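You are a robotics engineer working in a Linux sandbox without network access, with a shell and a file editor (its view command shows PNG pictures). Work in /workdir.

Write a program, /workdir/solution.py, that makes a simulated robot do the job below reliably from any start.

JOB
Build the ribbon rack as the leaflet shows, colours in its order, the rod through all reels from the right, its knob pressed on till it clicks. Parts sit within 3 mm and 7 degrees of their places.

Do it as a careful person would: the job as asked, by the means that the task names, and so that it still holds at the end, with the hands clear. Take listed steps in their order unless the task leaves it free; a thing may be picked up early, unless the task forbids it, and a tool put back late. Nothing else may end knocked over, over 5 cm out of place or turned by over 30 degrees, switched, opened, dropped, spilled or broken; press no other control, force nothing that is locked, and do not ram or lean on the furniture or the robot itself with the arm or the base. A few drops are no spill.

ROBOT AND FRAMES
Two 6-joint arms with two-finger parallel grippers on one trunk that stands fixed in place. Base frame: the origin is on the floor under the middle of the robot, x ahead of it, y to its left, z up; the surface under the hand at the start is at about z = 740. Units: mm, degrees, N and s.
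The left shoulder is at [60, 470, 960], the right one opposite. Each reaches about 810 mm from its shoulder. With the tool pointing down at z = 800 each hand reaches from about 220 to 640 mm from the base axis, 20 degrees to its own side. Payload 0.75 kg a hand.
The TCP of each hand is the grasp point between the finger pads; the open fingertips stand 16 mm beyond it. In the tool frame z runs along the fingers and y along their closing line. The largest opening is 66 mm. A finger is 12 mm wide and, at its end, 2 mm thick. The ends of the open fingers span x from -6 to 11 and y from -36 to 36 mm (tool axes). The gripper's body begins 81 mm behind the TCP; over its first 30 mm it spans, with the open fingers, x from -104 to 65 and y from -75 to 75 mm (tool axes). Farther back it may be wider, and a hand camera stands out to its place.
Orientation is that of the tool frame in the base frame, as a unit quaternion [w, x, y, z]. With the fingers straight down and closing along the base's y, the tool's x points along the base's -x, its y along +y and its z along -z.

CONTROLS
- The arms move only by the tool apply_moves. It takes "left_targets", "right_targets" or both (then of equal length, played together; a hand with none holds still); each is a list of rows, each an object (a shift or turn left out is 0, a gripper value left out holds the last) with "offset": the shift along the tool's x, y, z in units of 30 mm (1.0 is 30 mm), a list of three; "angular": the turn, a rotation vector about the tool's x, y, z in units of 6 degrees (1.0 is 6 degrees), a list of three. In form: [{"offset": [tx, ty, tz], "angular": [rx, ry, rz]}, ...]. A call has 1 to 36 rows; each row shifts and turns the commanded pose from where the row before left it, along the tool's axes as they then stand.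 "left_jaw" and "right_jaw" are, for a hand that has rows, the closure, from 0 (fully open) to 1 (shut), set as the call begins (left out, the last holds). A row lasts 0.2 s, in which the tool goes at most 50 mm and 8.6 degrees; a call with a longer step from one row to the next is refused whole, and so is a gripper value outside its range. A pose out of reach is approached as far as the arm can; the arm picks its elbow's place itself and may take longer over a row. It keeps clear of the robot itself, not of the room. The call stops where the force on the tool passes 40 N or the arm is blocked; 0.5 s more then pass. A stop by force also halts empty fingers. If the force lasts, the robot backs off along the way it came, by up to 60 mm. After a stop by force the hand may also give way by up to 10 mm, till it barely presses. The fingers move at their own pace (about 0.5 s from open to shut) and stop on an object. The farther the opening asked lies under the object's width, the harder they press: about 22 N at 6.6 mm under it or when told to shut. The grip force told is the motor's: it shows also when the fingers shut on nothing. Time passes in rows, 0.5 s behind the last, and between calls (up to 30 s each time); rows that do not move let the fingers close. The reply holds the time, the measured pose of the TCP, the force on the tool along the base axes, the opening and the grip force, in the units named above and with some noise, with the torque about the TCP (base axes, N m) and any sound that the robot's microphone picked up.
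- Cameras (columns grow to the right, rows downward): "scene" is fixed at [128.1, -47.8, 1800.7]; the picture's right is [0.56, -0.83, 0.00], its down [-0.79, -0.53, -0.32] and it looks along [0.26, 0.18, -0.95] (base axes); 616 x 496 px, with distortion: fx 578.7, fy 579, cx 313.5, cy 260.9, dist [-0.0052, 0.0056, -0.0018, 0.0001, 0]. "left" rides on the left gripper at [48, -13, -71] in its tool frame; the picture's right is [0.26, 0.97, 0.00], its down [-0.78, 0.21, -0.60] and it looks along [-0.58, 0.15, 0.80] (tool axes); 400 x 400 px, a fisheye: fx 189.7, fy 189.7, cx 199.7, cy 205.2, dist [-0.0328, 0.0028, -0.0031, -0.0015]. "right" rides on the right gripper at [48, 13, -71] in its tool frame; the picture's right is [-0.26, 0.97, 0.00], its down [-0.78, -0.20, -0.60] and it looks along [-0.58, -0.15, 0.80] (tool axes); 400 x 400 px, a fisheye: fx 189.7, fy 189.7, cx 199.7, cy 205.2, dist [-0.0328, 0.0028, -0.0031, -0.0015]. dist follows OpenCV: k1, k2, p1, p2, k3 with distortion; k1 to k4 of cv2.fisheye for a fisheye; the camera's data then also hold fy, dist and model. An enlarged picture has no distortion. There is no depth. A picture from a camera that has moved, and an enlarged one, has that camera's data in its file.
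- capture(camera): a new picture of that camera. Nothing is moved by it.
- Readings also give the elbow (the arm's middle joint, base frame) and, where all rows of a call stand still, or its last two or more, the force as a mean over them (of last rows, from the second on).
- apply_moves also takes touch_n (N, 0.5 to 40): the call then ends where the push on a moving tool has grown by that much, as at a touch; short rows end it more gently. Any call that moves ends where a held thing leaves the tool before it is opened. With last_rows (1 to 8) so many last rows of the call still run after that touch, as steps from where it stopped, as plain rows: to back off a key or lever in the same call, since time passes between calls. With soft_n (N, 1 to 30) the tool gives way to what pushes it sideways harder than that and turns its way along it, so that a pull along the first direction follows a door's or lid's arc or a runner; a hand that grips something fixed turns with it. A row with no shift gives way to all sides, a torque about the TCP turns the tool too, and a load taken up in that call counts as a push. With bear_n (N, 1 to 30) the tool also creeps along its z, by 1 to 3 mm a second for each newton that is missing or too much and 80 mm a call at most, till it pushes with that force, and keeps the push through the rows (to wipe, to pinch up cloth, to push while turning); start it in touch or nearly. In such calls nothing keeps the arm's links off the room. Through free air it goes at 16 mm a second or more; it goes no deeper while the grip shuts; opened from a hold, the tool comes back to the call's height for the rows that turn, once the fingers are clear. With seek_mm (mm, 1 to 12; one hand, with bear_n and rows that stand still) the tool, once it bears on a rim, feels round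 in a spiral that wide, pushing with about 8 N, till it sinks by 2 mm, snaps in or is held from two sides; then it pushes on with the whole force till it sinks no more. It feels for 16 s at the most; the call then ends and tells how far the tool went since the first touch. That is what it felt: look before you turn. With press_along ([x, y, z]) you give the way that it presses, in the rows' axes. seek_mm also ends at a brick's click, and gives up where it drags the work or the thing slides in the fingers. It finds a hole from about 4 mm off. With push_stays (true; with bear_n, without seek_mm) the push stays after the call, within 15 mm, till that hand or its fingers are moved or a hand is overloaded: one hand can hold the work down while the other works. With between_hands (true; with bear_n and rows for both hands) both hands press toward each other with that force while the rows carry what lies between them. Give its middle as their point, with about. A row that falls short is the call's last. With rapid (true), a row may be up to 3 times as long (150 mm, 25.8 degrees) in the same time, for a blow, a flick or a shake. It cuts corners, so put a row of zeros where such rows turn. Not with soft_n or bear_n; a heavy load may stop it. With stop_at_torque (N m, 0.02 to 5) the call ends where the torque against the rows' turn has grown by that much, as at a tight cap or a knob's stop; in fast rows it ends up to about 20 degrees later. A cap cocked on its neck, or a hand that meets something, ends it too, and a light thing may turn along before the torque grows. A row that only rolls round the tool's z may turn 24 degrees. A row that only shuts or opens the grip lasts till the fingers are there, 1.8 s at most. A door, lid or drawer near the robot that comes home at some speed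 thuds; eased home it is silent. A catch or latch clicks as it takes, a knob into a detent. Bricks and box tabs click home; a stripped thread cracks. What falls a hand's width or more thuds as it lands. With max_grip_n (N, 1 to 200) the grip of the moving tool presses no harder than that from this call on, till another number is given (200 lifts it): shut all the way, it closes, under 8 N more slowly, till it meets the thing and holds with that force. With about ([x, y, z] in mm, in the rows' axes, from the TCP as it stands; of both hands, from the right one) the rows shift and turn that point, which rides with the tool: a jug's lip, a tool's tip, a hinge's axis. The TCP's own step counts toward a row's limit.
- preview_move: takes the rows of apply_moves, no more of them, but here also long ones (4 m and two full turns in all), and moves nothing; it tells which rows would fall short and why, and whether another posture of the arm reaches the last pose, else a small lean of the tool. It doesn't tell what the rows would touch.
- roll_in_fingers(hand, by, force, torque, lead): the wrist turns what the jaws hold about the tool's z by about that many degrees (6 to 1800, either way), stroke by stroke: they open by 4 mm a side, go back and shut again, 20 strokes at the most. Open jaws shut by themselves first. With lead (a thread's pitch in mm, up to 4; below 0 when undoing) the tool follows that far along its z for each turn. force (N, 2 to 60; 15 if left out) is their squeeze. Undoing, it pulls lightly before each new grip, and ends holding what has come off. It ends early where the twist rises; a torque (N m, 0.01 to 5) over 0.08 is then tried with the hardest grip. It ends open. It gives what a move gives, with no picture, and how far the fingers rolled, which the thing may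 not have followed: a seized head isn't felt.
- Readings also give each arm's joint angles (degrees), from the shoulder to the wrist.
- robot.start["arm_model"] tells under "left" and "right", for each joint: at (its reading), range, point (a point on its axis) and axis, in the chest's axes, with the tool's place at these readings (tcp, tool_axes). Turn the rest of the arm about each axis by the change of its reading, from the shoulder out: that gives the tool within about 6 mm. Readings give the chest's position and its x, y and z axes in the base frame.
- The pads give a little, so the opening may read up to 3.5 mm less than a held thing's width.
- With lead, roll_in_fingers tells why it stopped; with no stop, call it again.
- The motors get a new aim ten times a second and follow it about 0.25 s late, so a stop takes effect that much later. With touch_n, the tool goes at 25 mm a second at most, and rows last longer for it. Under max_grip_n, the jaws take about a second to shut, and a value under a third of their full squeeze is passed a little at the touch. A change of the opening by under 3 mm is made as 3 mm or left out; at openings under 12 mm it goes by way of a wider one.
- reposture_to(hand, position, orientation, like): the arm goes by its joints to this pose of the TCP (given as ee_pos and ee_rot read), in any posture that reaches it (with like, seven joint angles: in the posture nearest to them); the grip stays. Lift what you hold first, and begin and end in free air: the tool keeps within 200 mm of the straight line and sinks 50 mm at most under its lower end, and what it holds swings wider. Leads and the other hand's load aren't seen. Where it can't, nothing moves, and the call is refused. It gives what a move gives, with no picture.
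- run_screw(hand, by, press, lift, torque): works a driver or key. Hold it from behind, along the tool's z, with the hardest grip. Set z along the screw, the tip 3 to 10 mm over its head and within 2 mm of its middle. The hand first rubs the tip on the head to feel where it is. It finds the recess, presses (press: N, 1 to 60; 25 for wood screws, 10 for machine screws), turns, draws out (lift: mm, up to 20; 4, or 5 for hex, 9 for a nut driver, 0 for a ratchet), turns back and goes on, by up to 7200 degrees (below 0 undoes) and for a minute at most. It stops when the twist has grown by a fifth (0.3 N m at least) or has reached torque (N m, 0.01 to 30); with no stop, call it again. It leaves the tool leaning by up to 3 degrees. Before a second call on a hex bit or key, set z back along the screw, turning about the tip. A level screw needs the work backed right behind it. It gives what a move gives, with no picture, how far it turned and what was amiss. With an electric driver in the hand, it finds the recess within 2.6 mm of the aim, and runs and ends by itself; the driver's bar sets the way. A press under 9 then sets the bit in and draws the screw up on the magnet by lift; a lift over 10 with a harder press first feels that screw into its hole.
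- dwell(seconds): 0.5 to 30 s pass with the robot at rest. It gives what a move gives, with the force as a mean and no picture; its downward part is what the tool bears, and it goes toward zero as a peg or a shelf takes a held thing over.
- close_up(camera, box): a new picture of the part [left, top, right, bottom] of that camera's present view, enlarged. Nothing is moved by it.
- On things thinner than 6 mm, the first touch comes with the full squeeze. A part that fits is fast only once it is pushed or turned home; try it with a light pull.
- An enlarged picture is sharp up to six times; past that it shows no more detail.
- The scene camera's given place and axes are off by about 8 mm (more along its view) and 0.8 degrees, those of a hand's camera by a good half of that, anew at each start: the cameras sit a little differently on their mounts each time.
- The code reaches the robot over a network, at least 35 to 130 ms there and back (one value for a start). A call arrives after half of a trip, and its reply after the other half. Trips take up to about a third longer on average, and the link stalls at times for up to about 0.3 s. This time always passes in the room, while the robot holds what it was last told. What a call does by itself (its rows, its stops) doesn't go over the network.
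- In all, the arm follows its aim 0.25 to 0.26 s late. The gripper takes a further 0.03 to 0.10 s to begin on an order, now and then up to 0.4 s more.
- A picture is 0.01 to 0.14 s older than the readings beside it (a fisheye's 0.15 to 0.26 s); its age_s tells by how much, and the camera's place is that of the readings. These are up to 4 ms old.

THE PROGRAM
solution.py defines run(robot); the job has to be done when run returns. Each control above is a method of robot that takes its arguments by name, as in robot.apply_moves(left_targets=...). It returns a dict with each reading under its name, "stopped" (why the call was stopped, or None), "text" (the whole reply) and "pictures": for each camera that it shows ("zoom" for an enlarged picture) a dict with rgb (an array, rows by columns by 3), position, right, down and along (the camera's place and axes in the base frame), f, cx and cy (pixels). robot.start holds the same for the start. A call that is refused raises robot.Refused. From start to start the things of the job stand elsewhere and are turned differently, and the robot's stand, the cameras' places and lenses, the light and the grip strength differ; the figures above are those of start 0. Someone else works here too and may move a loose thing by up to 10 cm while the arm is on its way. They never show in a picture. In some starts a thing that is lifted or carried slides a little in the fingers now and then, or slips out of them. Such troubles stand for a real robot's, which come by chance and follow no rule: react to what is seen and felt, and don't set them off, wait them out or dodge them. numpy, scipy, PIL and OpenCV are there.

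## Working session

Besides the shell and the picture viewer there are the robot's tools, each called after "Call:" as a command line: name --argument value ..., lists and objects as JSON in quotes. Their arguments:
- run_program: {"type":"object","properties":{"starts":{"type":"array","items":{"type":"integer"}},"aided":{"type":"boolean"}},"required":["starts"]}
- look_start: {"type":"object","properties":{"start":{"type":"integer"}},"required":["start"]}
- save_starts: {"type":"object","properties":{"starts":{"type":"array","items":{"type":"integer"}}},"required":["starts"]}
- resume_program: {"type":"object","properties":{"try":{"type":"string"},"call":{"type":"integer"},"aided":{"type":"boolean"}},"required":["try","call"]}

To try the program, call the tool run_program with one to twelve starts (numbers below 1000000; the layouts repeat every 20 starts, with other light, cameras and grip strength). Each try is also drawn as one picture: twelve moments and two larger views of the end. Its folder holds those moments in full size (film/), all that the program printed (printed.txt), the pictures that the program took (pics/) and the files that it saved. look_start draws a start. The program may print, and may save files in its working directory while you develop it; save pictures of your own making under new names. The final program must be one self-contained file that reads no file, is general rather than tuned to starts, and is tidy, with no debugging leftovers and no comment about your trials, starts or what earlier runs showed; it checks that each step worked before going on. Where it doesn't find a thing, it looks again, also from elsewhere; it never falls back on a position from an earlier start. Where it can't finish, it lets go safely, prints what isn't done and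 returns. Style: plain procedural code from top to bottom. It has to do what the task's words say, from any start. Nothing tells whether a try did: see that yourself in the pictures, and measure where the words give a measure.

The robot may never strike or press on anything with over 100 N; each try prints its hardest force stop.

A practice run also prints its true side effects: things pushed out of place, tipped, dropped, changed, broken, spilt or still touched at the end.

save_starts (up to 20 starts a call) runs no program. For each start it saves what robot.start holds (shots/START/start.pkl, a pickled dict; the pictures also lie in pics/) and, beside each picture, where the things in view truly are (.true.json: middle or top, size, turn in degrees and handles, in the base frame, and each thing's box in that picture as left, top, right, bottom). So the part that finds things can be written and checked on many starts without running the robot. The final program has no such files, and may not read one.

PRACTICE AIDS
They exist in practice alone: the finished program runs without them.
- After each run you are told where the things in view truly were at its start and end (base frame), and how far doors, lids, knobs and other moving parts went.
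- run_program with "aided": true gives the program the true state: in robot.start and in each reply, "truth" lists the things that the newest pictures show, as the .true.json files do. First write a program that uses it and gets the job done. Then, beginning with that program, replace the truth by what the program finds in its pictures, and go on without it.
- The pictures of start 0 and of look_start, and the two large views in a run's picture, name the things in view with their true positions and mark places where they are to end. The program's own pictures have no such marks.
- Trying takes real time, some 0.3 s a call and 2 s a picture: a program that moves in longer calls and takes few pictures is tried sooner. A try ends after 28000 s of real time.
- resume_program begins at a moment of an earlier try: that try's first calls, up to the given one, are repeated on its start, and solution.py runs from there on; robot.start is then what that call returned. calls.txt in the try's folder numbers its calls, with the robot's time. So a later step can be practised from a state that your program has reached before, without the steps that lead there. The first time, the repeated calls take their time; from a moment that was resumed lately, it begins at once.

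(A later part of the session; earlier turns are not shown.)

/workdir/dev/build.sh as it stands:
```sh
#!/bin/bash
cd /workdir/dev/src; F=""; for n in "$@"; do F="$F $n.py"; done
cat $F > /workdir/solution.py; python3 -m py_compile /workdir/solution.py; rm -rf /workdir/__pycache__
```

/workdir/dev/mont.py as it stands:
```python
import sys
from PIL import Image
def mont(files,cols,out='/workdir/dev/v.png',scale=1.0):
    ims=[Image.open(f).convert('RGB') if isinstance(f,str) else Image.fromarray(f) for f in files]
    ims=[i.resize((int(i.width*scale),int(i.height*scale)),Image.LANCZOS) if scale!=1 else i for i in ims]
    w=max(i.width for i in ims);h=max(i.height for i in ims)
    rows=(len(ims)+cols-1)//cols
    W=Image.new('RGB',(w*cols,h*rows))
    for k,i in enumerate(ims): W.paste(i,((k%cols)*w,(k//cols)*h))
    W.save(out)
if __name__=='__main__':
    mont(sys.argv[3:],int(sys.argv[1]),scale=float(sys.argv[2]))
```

View /workdir/runs/022_start1/ov_0012_s_5.jpg

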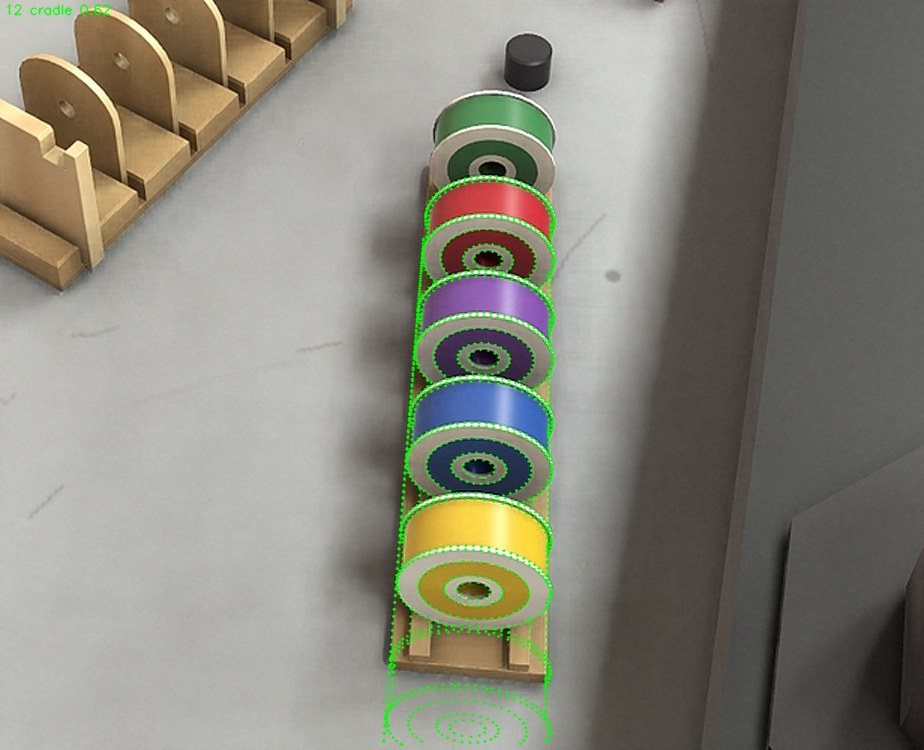

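```bash
cd /workdir/runs; for s in 0 2 3 4 5 9 10 13 14; do echo "== $s"; grep -E "CENTRED|SEAT bar|WORK bar" 022_start$s/log.txt | cut -c1-200 | head -9; done; sed -n '/STEP laying the bar/,$p' 022_start4/log.txt | head -50 | cut -c1-200
```

```text
== 0
[376]   CENTRED {'end 0': 0.1, 'end 1': 0.2, 'divider 0': 0.0, 'divider 1': 0.1, 'divider 2': 0.0, 'divider 3': -0.0, 'reel 0': 3.4, 'reel 1': 0.7, 'reel 2': 0.8, 'reel 3': 0.6, 'reel 4': 1.2, 'rod': 
[386]   WORK bar [  2.5   -3.6   36.08  -2.98  -6.09 179.13]
[388]   WORK bar [  -1.62   -0.47   19.13   -1.18    0.85 -179.74]
[397]   WORK bar [ -0.79   0.47   2.89  -2.15  -0.4  179.46]
[399]   WORK bar [ -0.66   1.13  27.27  -1.91  -1.07 179.79]
[401]   WORK bar [  0.46  -0.58  15.61  -0.19   0.37 179.87]
[403]   WORK bar [ -0.89   0.68   2.13  -1.77  -0.01 179.48]
[406]   SEAT bar [ -1.71   0.41   0.52  -1.28   0.36 179.68]
== 2
[357]   CENTRED {'end 0': -0.0, 'end 1': 0.6, 'divider 0': 0.1, 'divider 1': 0.2, 'divider 2': 0.0, 'divider 3': 0.3, 'reel 0': 5.1, 'reel 1': 1.7, 'reel 2': 1.3, 'reel 3': 1.1, 'reel 4': 0.5, 'rod': 
[367]   WORK bar [   1.63   -1.02   33.93    0.46    2.87 -179.85]
[369]   WORK bar [  -1.3    -0.28   18.87   -0.66    0.26 -179.75]
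[372]   WORK bar [ -0.14   0.28   2.42   0.42  -0.12 179.91]
[375]   SEAT bar [ -0.19   0.38   1.63  -0.77  -0.02 179.88]
== 3
[356]   CENTRED {'end 0': 0.7, 'end 1': 0.6, 'divider 0': -0.1, 'divider 1': 0.1, 'divider 2': 0.1, 'divider 3': -0.1, 'reel 0': 3.5, 'reel 1': 1.3, 'reel 2': 0.4, 'reel 3': 0.5, 'reel 4': 0.6, 'rod':
[367]   WORK bar [  1.34   0.04  34.5   -1.58  -1.19 179.81]
[369]   WORK bar [  -0.24   -0.52   17.7     0.23    0.24 -179.98]
[371]   WORK bar [  0.74   0.1    1.02  -0.93  -0.73 179.83]
[374]   SEAT bar [  2.3   -0.33   3.11  -1.    -6.04 179.78]
[386]   WORK bar [  -0.09    0.43   34.14    0.79    0.3  -179.97]
[388]   WORK bar [  -1.24   -0.38   18.64    0.4     0.26 -179.83]
[397]   WORK bar [  1.05  -0.09   0.9   -1.22  -0.46 179.79]
[400]   SEAT bar [  2.1   -0.64   4.55  -2.09  -5.46 179.84]
== 4
[368]   CENTRED {'end 0': 0.4, 'end 1': 0.6, 'divider 0': -0.2, 'divider 1': -0.1, 'divider 2': 0.0, 'divider 3': 0.0, 'reel 0': 4.0, 'reel 1': 2.2, 'reel 2': 1.6, 'reel 3': 0.8, 'reel 4': 1.3, 'rod':
[380]   WORK bar [  4.06  -6.04  35.89  -2.    -0.37 179.79]
[382]   WORK bar [  -1.23   -1.01   18.01   -0.51    0.33 -179.84]
[387]   WORK bar [  0.54   0.31   0.59  -2.01  -0.56 179.84]
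[390]   SEAT bar [  2.57   0.15   3.06  -2.95  -3.04 179.85]
[410]   WORK bar [  -0.6     0.37   33.27   -0.79   -1.03 -179.88]
[412]   WORK bar [  0.76   1.63  17.45   0.19   0.17 179.81]
[418]   WORK bar [  0.28   0.3    0.67  -0.9   -1.02 179.6 ]
[421]   SEAT bar [  1.73   0.15   3.27  -2.14  -4.77 179.43]
== 5
[359]   CENTRED {'end 0': 0.6, 'end 1': 0.8, 'divider 0': 0.1, 'divider 1': 0.2, 'divider 2': 0.3, 'divider 3': 0.2, 'reel 0': 4.8, 'reel 1': 2.9, 'reel 2': 2.4, 'reel 3': 1.2, 'reel 4': 1.6, 'rod': -
[369]   WORK bar [  -2.99   -2.16   33.64   -0.25   -1.58 -179.87]
[371]   WORK bar [  -0.42   -0.23   16.18    0.35   -0.85 -179.93]
[373]   WORK bar [  0.21   0.55  -0.12  -0.29   0.14 179.98]
[376]   SEAT bar [  1.93   0.24   1.71  -0.87  -4.22 179.78]
== 9
[338]   CENTRED {'end 0': 0.7, 'end 1': 0.4, 'divider 0': 0.0, 'divider 1': 0.2, 'divider 2': 0.1, 'divider 3': 0.0, 'reel 0': 3.3, 'reel 1': 1.9, 'reel 2': 1.3, 'reel 3': 1.2, 'reel 4': 1.0, 'rod': -
[348]   WORK bar [  1.47  -0.26  35.34  -2.69  -2.57 179.58]
[350]   WORK bar [   1.14   -2.12   15.27    1.03    0.46 -179.89]
[354]   WORK bar [ -0.01  -0.03   1.55  -2.02  -0.54 179.86]
[357]   SEAT bar [   0.56   -0.13    0.84    2.12    0.07 -179.98]
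== 10
[360]   CENTRED {'end 0': 0.5, 'end 1': 0.9, 'divider 0': 0.1, 'divider 1': 0.0, 'divider 2': 0.1, 'divider 3': 0.1, 'reel 0': 3.6, 'reel 1': 1.6, 'reel 2': 1.8, 'reel 3': 1.6, 'reel 4': 1.5, 'rod': -
[370]   WORK bar [  -0.18   -2.42   35.21    0.09    1.51 -179.96]
[372]   WORK bar [   1.4    -0.08   16.28    0.67   -0.66 -179.78]
[375]   WORK bar [ -0.61   0.68   1.26  -1.18  -0.06 179.99]
[378]   SEAT bar [  -0.25    0.42    2.17    1.01    0.47 -179.93]
[390]   WORK bar [  0.54  -0.35  32.68   0.12  -1.05 179.67]
[392]   WORK bar [  0.55  -1.11  14.68  -0.42   0.24 179.99]
[402]   WORK bar [ -1.34   0.36   1.24  -1.05  -0.32 179.88]
[405]   SEAT bar [ -1.49   0.19  -0.74   1.26  -0.14 179.86]
== 13
[340]   CENTRED {'end 0': 0.4, 'end 1': 0.3, 'divider 0': 0.1, 'divider 1': -0.1, 'divider 2': 0.0, 'divider 3': 0.0, 'reel 0': 2.3, 'reel 1': 0.8, 'reel 2': 0.8, 'reel 3': 0.3, 'reel 4': 0.4, 'rod': 
[403]   WORK bar [  -0.24   -3.16   32.93    4.93    2.83 -179.89]
[405]   WORK bar [ -0.7   -0.72  16.95  -0.59  -0.51 179.87]
[415]   WORK bar [ -1.61   0.13   0.74  -0.84  -0.23 179.81]
[418]   SEAT bar [  0.81   0.12   1.55  -0.28  -3.02 179.75]
== 14
[391]   CENTRED {'end 0': 0.2, 'end 1': 1.1, 'divider 0': -0.1, 'divider 1': -0.1, 'divider 2': -0.0, 'divider 3': 0.0, 'reel 0': 4.9, 'reel 1': 1.4, 'reel 2': 3.2, 'reel 3': 2.5, 'reel 4': 2.4, 'rod'
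[422]   WORK bar [  2.13  -1.52  40.22  -4.42  -3.86 179.42]
[424]   WORK bar [   0.14   -1.48   19.13   -2.37    1.35 -179.7 ]
[428]   WORK bar [ -0.28  -0.67   3.2   -2.65  -0.56 179.76]
[430]   WORK bar [  1.01  -0.87  27.88  -2.89  -0.87 179.9 ]
[432]   WORK bar [   1.13   -1.3    16.59   -0.14    0.14 -179.72]
[435]   WORK bar [  0.66  -0.73   3.4   -2.7    0.06 179.83]
[437]   WORK bar [  0.99  -0.02  29.88  -3.19  -0.04 179.5 ]
[439]   WORK bar [   0.76   -0.92   16.71    0.07   -0.29 -179.8 ]
[368] STEP laying the bar
[369]   travel left at [ 215.9  531.1 1058.8] miss [-0.88 -1.07  1.16] [-0.02 -0.15  0.24] room 76 w 65.9 3.7s
[370] GRASP right bar ease 19.9 z [ 0.06 -0.25 -0.97] y [0.97 0.23 0.  ]
[371]   travel right at [ 485.3 -321.4  806.6] miss [-0.64  1.1  -1.87] [-0.    0.48  0.34] room 96 w 24.6 3.9s
[372]   match right bar n 258 m 0.73 odd 2.3 chg [-0.46 -0.7  -0.75  0.19  0.    0.39] sd [0.88 0.08 0.63 0.3  0.29 0.06] 1.2s
[373]   move right at [ 485.5 -321.2  760.1] miss [-0.94  0.95 -0.44] [ 0.07 -0.02 -0.14] F [-0.9, 0.2, 0.4] w 24.6
[374]   match right bar n 256 m 0.79 odd 7.4 chg [-0.57  1.06  1.81 -0.08  0.36 -0.16] sd [0.93 0.06 0.34 0.26 0.23 0.06] 0.5s
[376]   settle right True 2 from [ 1.68  0.65 -2.07] [0.14 0.18 0.16] to [-0.73 -0.3  -0.81] [0.15 0.29 0.09]
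[377]   jaw right 0 10.9 25.8
[378]   move right at [ 485.7 -317.9  790.3] miss [-0.25 -1.15 -1.07] [-0.21 -0.17 -0.18] F [1.4, 0.7, -2.0] w 10.9
[379]   travel right at [434.7  34.7 866.8] miss [ 2.15  1.5  -0.62] [ 0.13 -0.31  0.08] room 10 w 10.9 5.7s
[380]   match right base n 106 m 0.74 odd 6.4 chg [-2.06  3.66  0.65  0.29  0.16 -0.02] sd [0.26 0.13 0.56 0.33 0.29 0.12] 0.6s
[380]   match right bar n 144 m 0.75 odd 3.5 chg [-0.04  0.68  0.3  -0.82  1.07 -0.14] sd [0.79 0.12 0.52 0.32 0.58 0.13] 0.1s
[380]   match right end 0 None
[380]   match right end 1 n 55 m 0.18 odd 67.3 chg [-2.29  0.57  1.3  -0.04 -1.07  0.96] sd [0.34 0.37 0.81 0.35 0.3  0.18] 0.0s
[380]   WORK bar [  4.06  -6.04  35.89  -2.    -0.37 179.79]
[381]   move right at [438.8  38.1 848.9] miss [ 0.24 -1.43  0.03] [ 0.21  0.1  -0.15] F [-3.0, -4.0, 0.4] w 10.9
[382]   match right base n 101 m 0.74 odd 0.7 chg [-0.25  0.38 -0.02  0.   -0.07 -0.01] sd [0.23 0.13 0.48 0.33 0.28 0.11] 0.0s
[382]   match right bar n 149 m 0.71 odd 1.5 chg [ 0.25  0.2   0.75 -0.31 -0.35  0.12] sd [0.94 0.07 0.31 0.31 0.29 0.07] 0.4s
[382]   match right end 0 n 13 m 0.42 odd 8.9 chg [-0.16 -0.03  1.31  0.24 -0.27  0.01] sd [0.39 0.41 0.38 0.34 0.38 0.21] 0.0s
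[382]   match right end 1 n 19 m 0.00 odd 0.0 chg [ 0. -0.  0.  0.  0.  0.] sd [0.5  0.38 0.78 0.34 0.48 0.23] 0.0s
[382]   WORK bar [  -1.23   -1.01   18.01   -0.51    0.33 -179.84]
[385]   settle right True 3 from [ 1.23  1.01 -0.01] [-0.21 -0.33 -0.17] to [0.79 0.22 1.05] [-0.15 -0.42 -0.2 ]
[386]   move right at [439.9  36.  830.7] miss [-0.75  0.43 -1.47] [-0.19  0.23  0.22] F [-1.2, -0.8, 4.0] w 10.9
[387]   match right base n 91 m 0.74 odd 0.1 chg [-0.12  0.   -0.11  0.01 -0.03 -0.01] sd [0.23 0.13 0.45 0.32 0.28 0.12] 0.0s
[387]   match right bar n 150 m 0.64 odd 1.0 chg [ 0.05  0.04 -0.08 -0.12  1.66  0.11] sd [1.07 0.07 0.31 0.32 0.3  0.08] 0.4s
[387]   WORK bar [  0.54   0.31   0.59  -2.01  -0.56 179.84]
[388]   jaw right 25 25.0 0.1
[389]   move right at [439.5  34.8 877.3] miss [-1.42 -0.28 -1.78] [-0.07  0.51 -0.07] F [-0.6, -0.5, -1.8] w 25.0
[390]   match right base n 102 m 0.75 odd 0.4 chg [-0.34  0.76 -0.08  0.06 -0.01  0.04] sd [0.24 0.13 0.54 0.32 0.27 0.12] 0.4s
[390]   match right bar n 247 m 0.76 odd 12.2 chg [-2.55  0.    3.42 -2.12  2.03 -0.12] sd [1.6  0.06 0.74 0.45 0.59 0.06] 0.1s
[390]   SEAT bar [  2.57   0.15   3.06  -2.95  -3.04 179.85]
[390] PRINT Trouble while laying the bar: the bar does not lie in its place
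[390] REGROUP
[393]   move right at [433.4  26.5 929. ] miss [ 0.56  0.2  -0.43] [ 0.07  0.22 -0.12] F [1.4, 1.7, -1.5] w 34.9
[393] STEP laying the bar
[394] GRASP right bar ease 22.9 z [ 0.1   0.38 -0.92] y [-0.98  0.17 -0.03]
[395]   travel right at [436.8  34.3 880.4] miss [ 0.    0.05 -0.61] [0.17 0.29 0.11] room 36 w 25.0 1.8s
[396]   match right base n 135 m 0.70 odd 0.4 chg [ 0.37  0.12 -0.42  0.01 -0.1  -0.02] sd [0.25 0.13 0.5  0.3  0.24 0.11] 0.4s
[396]   match right bar n 239 m 0.71 odd 20.3 chg [-1.71  0.72  2.22 -2.02  0.68 -0.29] sd [1.46 0.06 0.56 0.35 0.48 0.07] 0.1s
[397]   move right at [436.7  32.5 837.1] miss [ 0.58  0.3  -0.37] [-0.08  0.17  0.09] F [-0.3, -0.1, 0.9] w 25.0
[398]   match right base n 113 m 0.70 odd 1.7 chg [-0.26  0.94  0.05 -0.03 -0.01  0.03] sd [0.27 0.12 0.43 0.29 0.25 0.12] 0.4s
[398]   match right bar n 246 m 0.68 odd 30.3 chg [ 0.34 -0.32 -3.16  1.27 -1.48 -0.04] sd [1.21 0.08 0.32 0.29 0.28 0.08] 0.2s
[406]   settle right False 8 from [ 0.44 -1.7   3.61] [-1.28 -1.33  0.47] to [3.88 0.4  1.99] [-0.4   0.18  0.51]
[407]   jaw right 0 10.9 26.3
[408]   move right at [439.6  34.9 866.8] miss [-0.21  0.79  1.64] [ 0.07  0.02 -0.03] F [0.3, 0.8, -2.1] w 10.9
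[409]   travel right at [441.1  39.3 869.7] miss [-0.35 -0.32  0.99] [0.11 0.09 0.09] room 36 w 10.9 1.6s
[410]   match right base n 123 m 0.71 odd 0.4 chg [ 0.34  0.32  0.37  0.03 -0.1   0.02] sd [0.25 0.12 0.48 0.28 0.23 0.11] 0.3s
[410]   match right bar n 146 m 0.79 odd 4.6 chg [ 0.11 -0.82 -0.6   0.84 -0.49  0.15] sd [0.76 0.07 0.26 0.29 0.25 0.08] 0.1s
[410]   match right end 0 n 54 m 0.54 odd 2.1 chg [-0.01  0.54 -0.07 -0.07  0.03 -0.12] sd [0.4  0.18 0.48 0.27 0.35 0.2 ] 0.0s
```

```bash
cd /workdir/runs/022_start4; ls ov_0367* ov_036[4-8]* ov_038[027]* ov_0390* 2>/dev/null; cd /workdir/dev; python3 mont.py 2 0.9 $(ls ../runs/022_start4/ov_036[0-8]* | tail -1) ../runs/022_start4/ov_0382* ../runs/022_start4/ov_0387* ../runs/022_start4/ov_0390*
```

```text
ov_0366_l_5.jpg
ov_0380_r_1.jpg
ov_0382_r_2.jpg
ov_0387_r_3.jpg
ov_0390_r_4.jpg
```

View /workdir/dev/v.png

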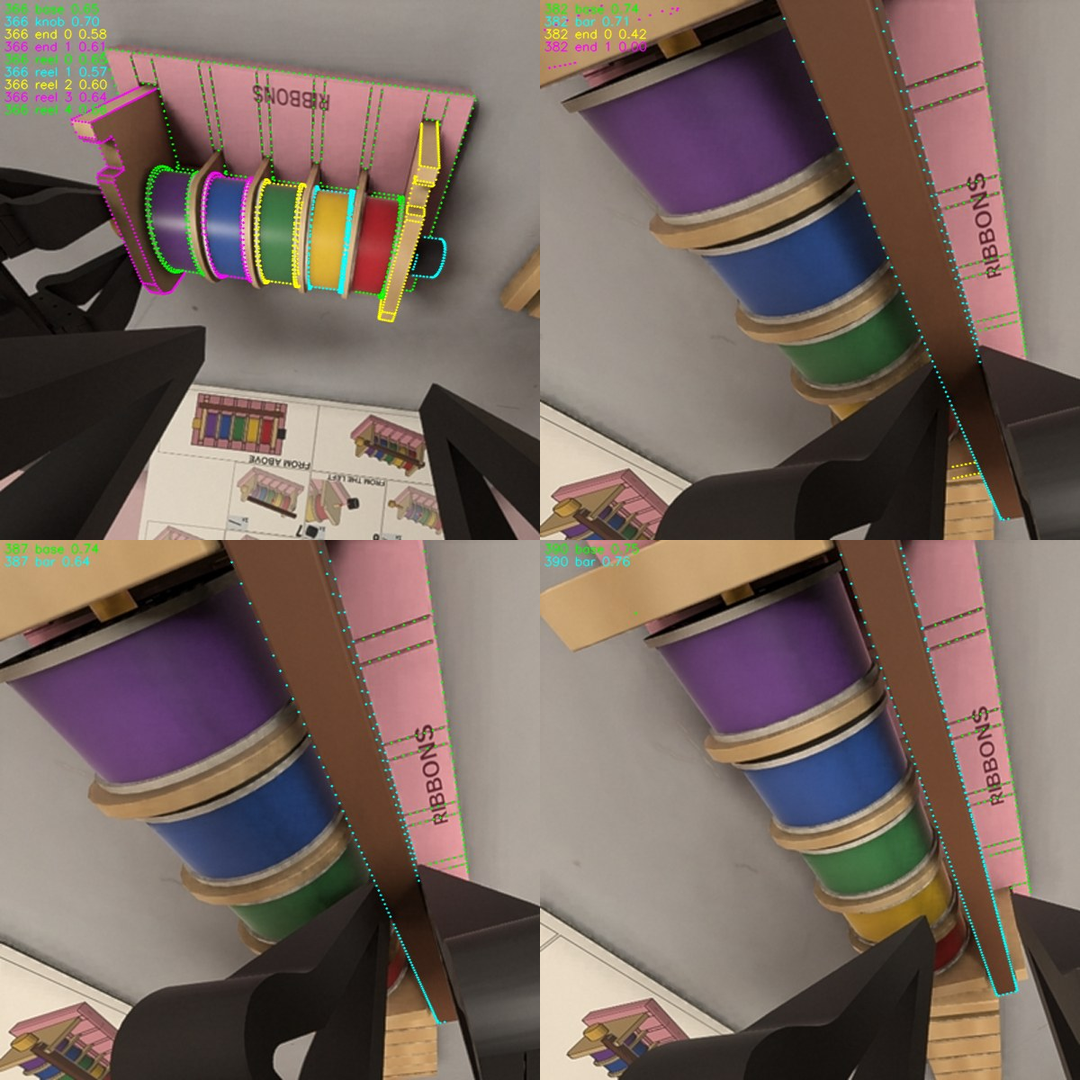

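```bash
cd /workdir/runs; for s in 0 2 3 4 5 9 10 13 14; do echo "== $s $(grep CENTRED 022_start$s/log.txt | sed 's/.*.rod.:/rod/')"; sed -n '/STEP centring/,/CENTRED/p' 022_start$s/log.txt | grep -E "settle" | cut -c1-120; done; sed -n '/STEP centring/,/CENTRED/p' 022_start5/log.txt | grep -v "reel [123]" | cut -c1-170; echo; grep -E "SITE|SHIFT|GRASP|PRINT|FOUND" 022_start7/log.txt | head -24 | cut -c1-200
```

```text
== 0 rod -1.2, 'knob': -0.6}
[368]   settle right True 2 from [-3.68  0.    0.  ] [0. 0. 0.] to [-0.3   0.39 -0.2 ] [-0.02 -0.1   0.17]
[371]   settle right True 2 from [ 4.42 -0.    0.  ] [0. 0. 0.] to [-0.45  1.3   2.32] [0.34 0.52 0.25]
[373]   settle right True 1 from [ 0.65  0.   -0.  ] [0. 0. 0.] to [ 0.31  0.13 -0.3 ] [-0. -0.  0.]
== 2 rod 1.3, 'knob': 1.4}
[349]   settle right False 5 from [ 1.47  0.   -0.  ] [0. 0. 0.] to [ 0.68  0.25 -0.09] [ 0.07  0.09 -0.02]
[353]   settle right True 3 from [ 5.08 -0.   -0.  ] [0. 0. 0.] to [0.21 0.35 2.22] [0.39 0.45 0.14]
[354]   settle right True 0 from [ 0.46 -0.   -0.  ] [0. 0. 0.] to [ 0.46 -0.   -0.  ] [0. 0. 0.]
== 3 rod -1.2, 'knob': -0.7}
[346]   settle right True 0 from [-0.54 -0.   -0.  ] [0. 0. 0.] to [-0.54 -0.   -0.  ] [0. 0. 0.]
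[351]   settle right True 4 from [ 4.67 -0.   -0.  ] [0. 0. 0.] to [-0.03  0.63  1.46] [0.21 0.33 0.18]
[353]   settle right True 1 from [ 1.13 -0.    0.  ] [0. 0. 0.] to [ 0.37 -0.4  -0.3 ] [-0.04  0.01 -0.25]
== 4 rod -1.7, 'knob': -0.8}
[356]   settle right True 5 from [-1.92  0.    0.  ] [0. 0. 0.] to [-0.34 -0.33 -1.76] [-0.13 -0.01  0.  ]
[360]   settle right True 3 from [ 4.73 -0.   -0.  ] [0. 0. 0.] to [-0.39  2.13  2.17] [0.59 0.31 0.33]
[365]   settle right True 4 from [ 0.79  0.   -0.  ] [0. 0. 0.] to [ 0.   -0.63  0.1 ] [-0.3  -0.26 -0.14]
== 5 rod -0.9, 'knob': -0.4}
[351]   settle right True 0 from [-0.4 -0.  -0. ] [0. 0. 0.] to [-0.4 -0.  -0. ] [0. 0. 0.]
[354]   settle right True 2 from [ 4.33 -0.   -0.  ] [0. 0. 0.] to [-0.52  1.35  2.01] [0.52 0.39 0.28]
[356]   settle right True 1 from [ 1.02 -0.    0.  ] [0. 0. 0.] to [-0.2  -0.15  0.01] [-0.12  0.06 -0.14]
== 9 rod -0.9, 'knob': -0.3}
[328]   settle right True 0 from [ 0.6  0.  -0. ] [0. 0. 0.] to [ 0.6  0.  -0. ] [0. 0. 0.]
[333]   settle right True 4 from [5.39 0.   0.  ] [0. 0. 0.] to [0.13 0.78 1.25] [0.25 0.12 0.1 ]
[335]   settle right True 1 from [ 0.97  0.   -0.  ] [0. 0. 0.] to [ 0.18 -0.13 -0.09] [-0.04 -0.11  0.11]
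== 10 rod -0.5, 'knob': -0.1}
[351]   settle right True 4 from [-1.42 -0.    0.  ] [0. 0. 0.] to [-0.21 -0.   -0.73] [-0.13 -0.19  0.02]
[355]   settle right True 3 from [ 4.8  0.  -0. ] [0. 0. 0.] to [0.25 0.71 2.99] [0.37 0.23 0.21]
[357]   settle right True 1 from [1.48 0.   0.  ] [0. 0. 0.] to [-0.48  1.24 -0.4 ] [ 0.15 -0.17  0.52]
== 13 rod -0.9, 'knob': -0.5}
[333]   settle right True 5 from [-2.75  0.   -0.  ] [0. 0. 0.] to [-0.37  1.21 -1.66] [ 0.19 -0.34  0.21]
[335]   settle right True 1 from [ 3.53 -0.   -0.  ] [0. 0. 0.] to [ 0.39 -0.46  2.01] [0.19 0.49 0.04]
[337]   settle right True 1 from [ 1.44  0.   -0.  ] [0. 0. 0.] to [ 0.51 -0.37  0.71] [ 0.09  0.08 -0.02]
== 14 rod -2.0, 'knob': -0.2}
[382]   settle right True 2 from [1.55 0.   0.  ] [0. 0. 0.] to [0.32 0.32 0.91] [-0.11 -0.17  0.2 ]
[386]   settle right True 3 from [ 6.15  0.   -0.  ] [0. 0. 0.] to [0.04 1.29 1.51] [0.39 0.8  0.48]
[388]   settle right True 1 from [ 0.8 -0.  -0. ] [0. 0. 0.] to [ 0.48 -0.   -0.4 ] [-0. -0. -0.]
[349] STEP centring the rod
[350]   travel left at [382.7  22.9 955.9] miss [2.37 0.89 1.22] [-0.23 -0.19 -0.17] room 73 w 65.8 12.6s
[351]   match left base n 236 m 0.57 odd 0.2 chg [ 0.5   0.16 -0.01  0.05  0.08 -0.26] sd [0.14 0.16 0.48 0.3  0.25 0.1 ] 0.5s
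[351]   match left knob n 49 m 0.75 odd 2.9 chg [-0.78  2.95 -7.61  0.06 -2.89 -1.15] sd [0.96 1.27 2.3  1.23 1.2  1.02] 0.1s
[351]   match left end 0 n 230 m 0.54 odd 3.5 chg [-0.29 -0.14  0.44  0.02  2.79  0.24] sd [0.3  0.31 0.54 0.22 0.27 0.16] 0.1s
[351]   match left end 1 n 231 m 0.57 odd 2.7 chg [ 0.27  0.11  0.59 -0.02 -3.93 -0.05] sd [0.38 0.3  0.48 0.2  0.3  0.17] 0.2s
[351]   match left reel 0 n 201 m 0.41 odd 9.3 chg [-0.76  0.88 -0.37 -0.04 -4.02 -1.36] sd [0.41 0.44 0.68 0.21 0.77 0.51] 0.1s
[351]   match left reel 4 n 84 m 0.58 odd 5.9 chg [-0.87  1.46  0.44 -0.02 -1.83 -0.32] sd [0.45 0.36 0.64 0.21 0.85 0.67] 0.1s
[351]   settle right True 0 from [-0.4 -0.  -0. ] [0. 0. 0.] to [-0.4 -0.  -0. ] [0. 0. 0.]
[352]   match left base n 273 m 0.54 odd 1.1 chg [-0.53 -0.84 -0.25  0.03  0.12  0.12] sd [0.13 0.14 0.31 0.2  0.19 0.1 ] 0.4s
[352]   match left knob n 53 m 0.77 odd 2.4 chg [-1.77  0.5  -2.49  0.01 -1.15 -0.22] sd [1.02 1.24 2.26 1.35 1.15 0.93] 0.1s
[352]   match left end 0 n 230 m 0.55 odd 1.2 chg [-0.26 -0.01  0.26  0.04  0.33  0.18] sd [0.32 0.29 0.43 0.19 0.27 0.16] 0.1s
[352]   match left end 1 n 231 m 0.58 odd 1.2 chg [ 0.17  0.34  0.24  0.02 -0.16  0.05] sd [0.38 0.29 0.39 0.18 0.29 0.16] 0.1s
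[352]   match left reel 0 n 197 m 0.41 odd 6.7 chg [-0.82  0.8  -0.4  -0.04 -3.38 -0.89] sd [0.41 0.42 0.64 0.19 0.76 0.51] 0.1s
[352]   match left reel 4 n 92 m 0.56 odd 7.7 chg [-3.43  1.46  0.04 -0.01 -1.32  0.72] sd [0.46 0.34 0.61 0.19 0.91 0.68] 0.0s
[354]   settle right True 2 from [ 4.33 -0.   -0.  ] [0. 0. 0.] to [-0.52  1.35  2.01] [0.52 0.39 0.28]
[355]   match left base n 250 m 0.55 odd 0.6 chg [ 0.28 -0.48 -0.16  0.04  0.09 -0.07] sd [0.13 0.13 0.29 0.19 0.18 0.09] 0.4s
[355]   match left knob n 49 m 0.79 odd 1.0 chg [-0.99  1.58  0.93 -0.01  0.01 -0.65] sd [1.09 1.34 2.41 1.48 1.14 0.89] 0.1s
[355]   match left end 0 n 234 m 0.54 odd 5.7 chg [-0.18  0.11  0.21  0.02  4.57  0.1 ] sd [0.29 0.31 0.42 0.19 0.24 0.15] 0.1s
[355]   match left end 1 n 231 m 0.56 odd 4.4 chg [ 0.02  0.24 -0.07 -0.04  3.86 -0.08] sd [0.4  0.28 0.37 0.17 0.31 0.16] 0.1s
[355]   match left reel 0 n 103 m 0.45 odd 5.2 chg [ 4.15  0.39 -0.2  -0.04 -0.94  0.65] sd [0.43 0.41 0.64 0.18 0.87 0.73] 0.0s
[355]   match left reel 4 n 160 m 0.62 odd 1.4 chg [ 0.79  0.29 -0.61 -0.02  1.    0.29] sd [0.42 0.31 0.59 0.18 0.56 0.42] 0.1s
[356]   settle right True 1 from [ 1.02 -0.    0.  ] [0. 0. 0.] to [-0.2  -0.15  0.01] [-0.12  0.06 -0.14]
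[357]   match left base n 279 m 0.57 odd 0.2 chg [-0.18 -0.11 -0.09  0.01  0.06  0.01] sd [0.12 0.13 0.26 0.18 0.16 0.09] 0.4s
[357]   match left knob n 54 m 0.79 odd 0.8 chg [-1.05  1.43 -1.69  0.   -0.72 -0.54] sd [1.09 1.28 2.33 1.59 1.11 0.85] 0.1s
[357]   match left end 0 n 234 m 0.56 odd 1.0 chg [-0.23  0.15  0.21  0.02  1.13  0.06] sd [0.28 0.32 0.4  0.19 0.24 0.15] 0.1s
[357]   match left end 1 n 231 m 0.55 odd 0.2 chg [ 0.06  0.12  0.04 -0.01  0.33  0.  ] sd [0.42 0.28 0.36 0.17 0.32 0.16] 0.1s
[357]   match left reel 0 n 113 m 0.56 odd 7.4 chg [ 5.05  0.32  0.22 -0.    1.36 -0.42] sd [0.36 0.42 0.64 0.18 0.79 0.54] 0.1s
[357]   match left reel 4 n 160 m 0.61 odd 1.7 chg [ 1.65  0.29 -0.47 -0.    1.06  0.04] sd [0.41 0.31 0.58 0.18 0.56 0.41] 0.1s
[358]   jaw right 42 41.6 0.1
[359]   move right at [ 391.3 -129.6  826.2] miss [-0.24 -0.21  2.49] [-0.16  0.18 -0.01] F [2.5, 2.3, -1.3] w 41.6

[6] FOUND leaflet scene [661.4 -87.8 737. ] yaw -73.1 up [-0. -0.  1.]
[8] FOUND base scene [463.4 -65.7 740. ] yaw 10.8 up [0. 0. 1.]
[10] FOUND stand scene [502.6 155.  740. ] yaw -102.9 up [-0.  0.  1.]
[12] FOUND cradle scene [336.3 221.6 740. ] yaw 66.8 up [ 0. -0.  1.]
[14] FOUND rest scene [ 307.4 -291.9  739.9] yaw -93.2 up [ 0. -0.  1.]
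[16] FOUND bar scene [ 436.9 -329.2  745.7] yaw -100.7 up [0. 0. 1.]
[18] FOUND knob scene [283.7  -6.2 749.4] yaw -31.5 up [-1.  0. -0.]
[19] SITE (array([370., -50.]), np.float64(-115.0)) now [474.72 -68.49] 11.048642563277221
[19] SHIFT knob left to [260.  340.  749.5] up [-1.  0.  0.] tool z [-0.26  0.   -0.97] 155.6s
[29] GRASP left knob ease 23.0 z [-0.24  0.09 -0.97] y [ 0.34  0.94 -0.  ]
[43] SITE (array([320., -40.]), np.float64(-105.00000000000001)) now [471.85 -65.88] 11.344073114987951
[54] SITE (array([320., -40.]), np.float64(-105.00000000000001)) now [466.9  -70.06] 10.861956186989449
[54] GRASP right base ease 23.0 z [ 0. -0. -1.] y [ 0.19 -0.98  0.  ]
[65] SITE (array([320., -40.]), np.float64(-105.00000000000001)) now [316.79 -43.93] -104.61125183140815
[66] GRASP left base ease 23.0 z [-0.04 -0.17 -0.98] y [ 0.97 -0.25 -0.  ]
[77] SITE (array([320., -40.]), np.float64(-105.00000000000001)) now [315.76 -40.3 ] -105.05736684531325
[77] PRINT Trouble while laying the base: no hand can bring the base within reach
[80] SITE (array([320., -40.]), np.float64(-105.00000000000001)) now [315.76 -40.3 ] -105.05736684531325
[80] PRINT Trouble while laying the base: no hand can bring the base within reach
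[82] SITE (array([320., -40.]), np.float64(-105.00000000000001)) now [315.76 -40.3 ] -105.05736684531325
[82] PRINT Trouble while laying the base: no hand can bring the base within reach
[84] SITE (array([320., -40.]), np.float64(-105.00000000000001)) now [315.76 -40.3 ] -105.05736684531325
[84] PRINT Trouble while laying the base: no hand can bring the base within reach
[86] SITE (array([320., -40.]), np.float64(-105.00000000000001)) now [315.76 -40.3 ] -105.05736684531325
```

```bash
cd /workdir/dev; python3 mont.py 2 0.85 ../runs/022_start7/film/11* ../runs/022_start6/film/11* $(ls ../runs/022_start6/ov_029* | tail -2)
```

```text
(no output)
```

View /workdir/dev/v.png

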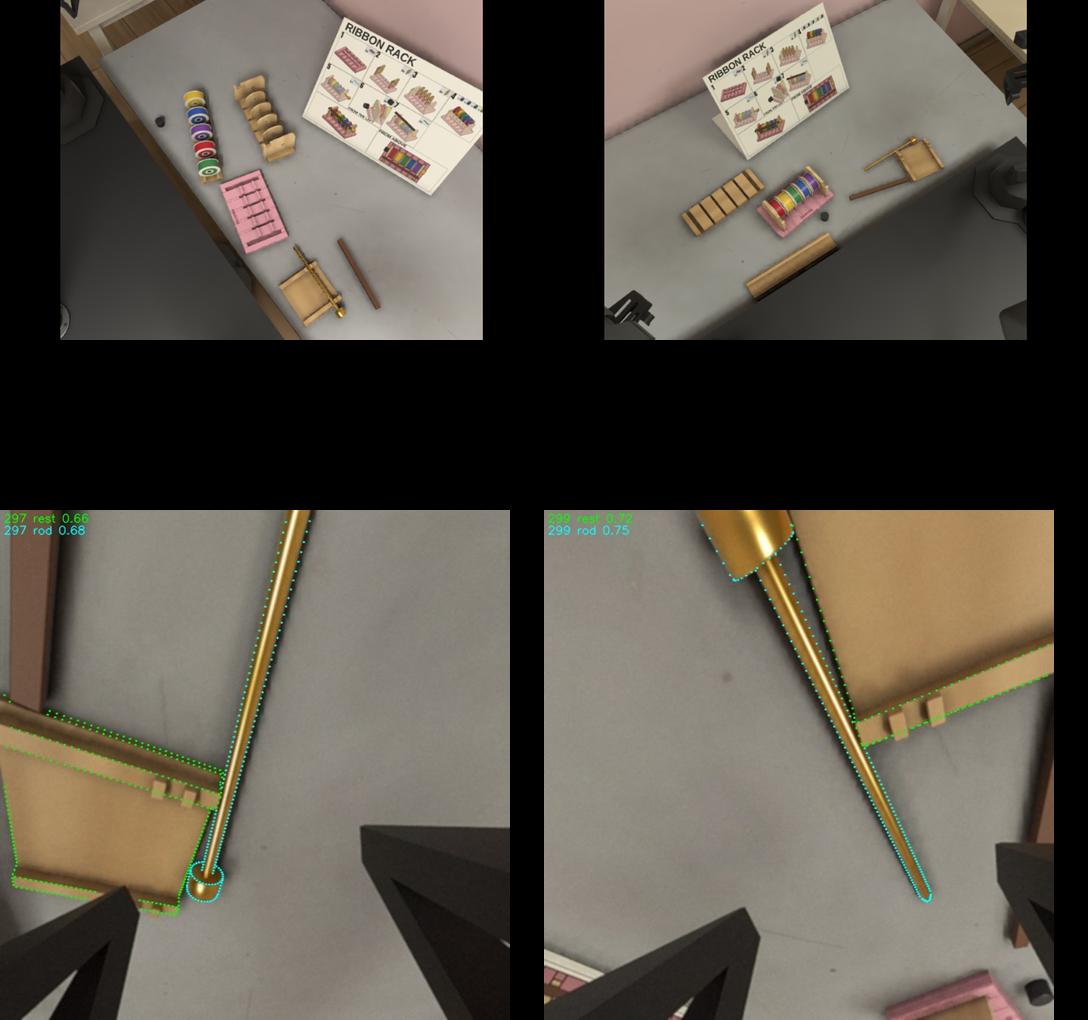

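```bash
cd /workdir/dev; ls; wc -l src/*.py; cat b.sh
```

```text
__pycache__
b.sh
basefits.pkl
basefits2.pkl
build.sh
dims.py
ed.py
layouts.py
lib.py
lint.py
m0.png
m1.png
m2.png
m3.png
mont.py
o1.txt
o2.txt
resume.txt
src
src_020
src_021
t.py
t_arm.py
t_base.py
t_col.py
t_col2.py
t_find.py
t_fing.py
t_fing2.py
t_fr.py
t_fr2.py
t_fr3.py
t_j.py
t_k.py
t_k2.py
t_knob.py
t_leaf.py
t_leaf2.py
t_leaf3.py
t_pl.py
t_plan.py
t_plat.py
t_rr.py
t_sim.py
t_site.py
t_tr.py
u.py
v.png
v0.png
v10.png
v2.png
   185 src/belief.py
   135 src/debug.py
   273 src/find.py
   189 src/fit.py
   121 src/geo.py
   192 src/grip.py
    94 src/handle.py
    83 src/main.py
   216 src/move.py
   176 src/parts.py
    86 src/room.py
   106 src/shape.py
   137 src/site.py
   327 src/steps.py
    23 src/truth.py
    75 src/x3.py
    71 src/x4.py
    16 src/x5.py
    23 src/x6.py
    24 src/x7.py
    13 src/x8.py
    12 src/x9.py
    67 src/x_collect.py
    57 src/x_collect2.py
    26 src/x_head.py
  2727 total
#!/bin/bash
cd /workdir/dev; ./build.sh geo shape parts fit belief room move grip find handle site steps main "$@"
```

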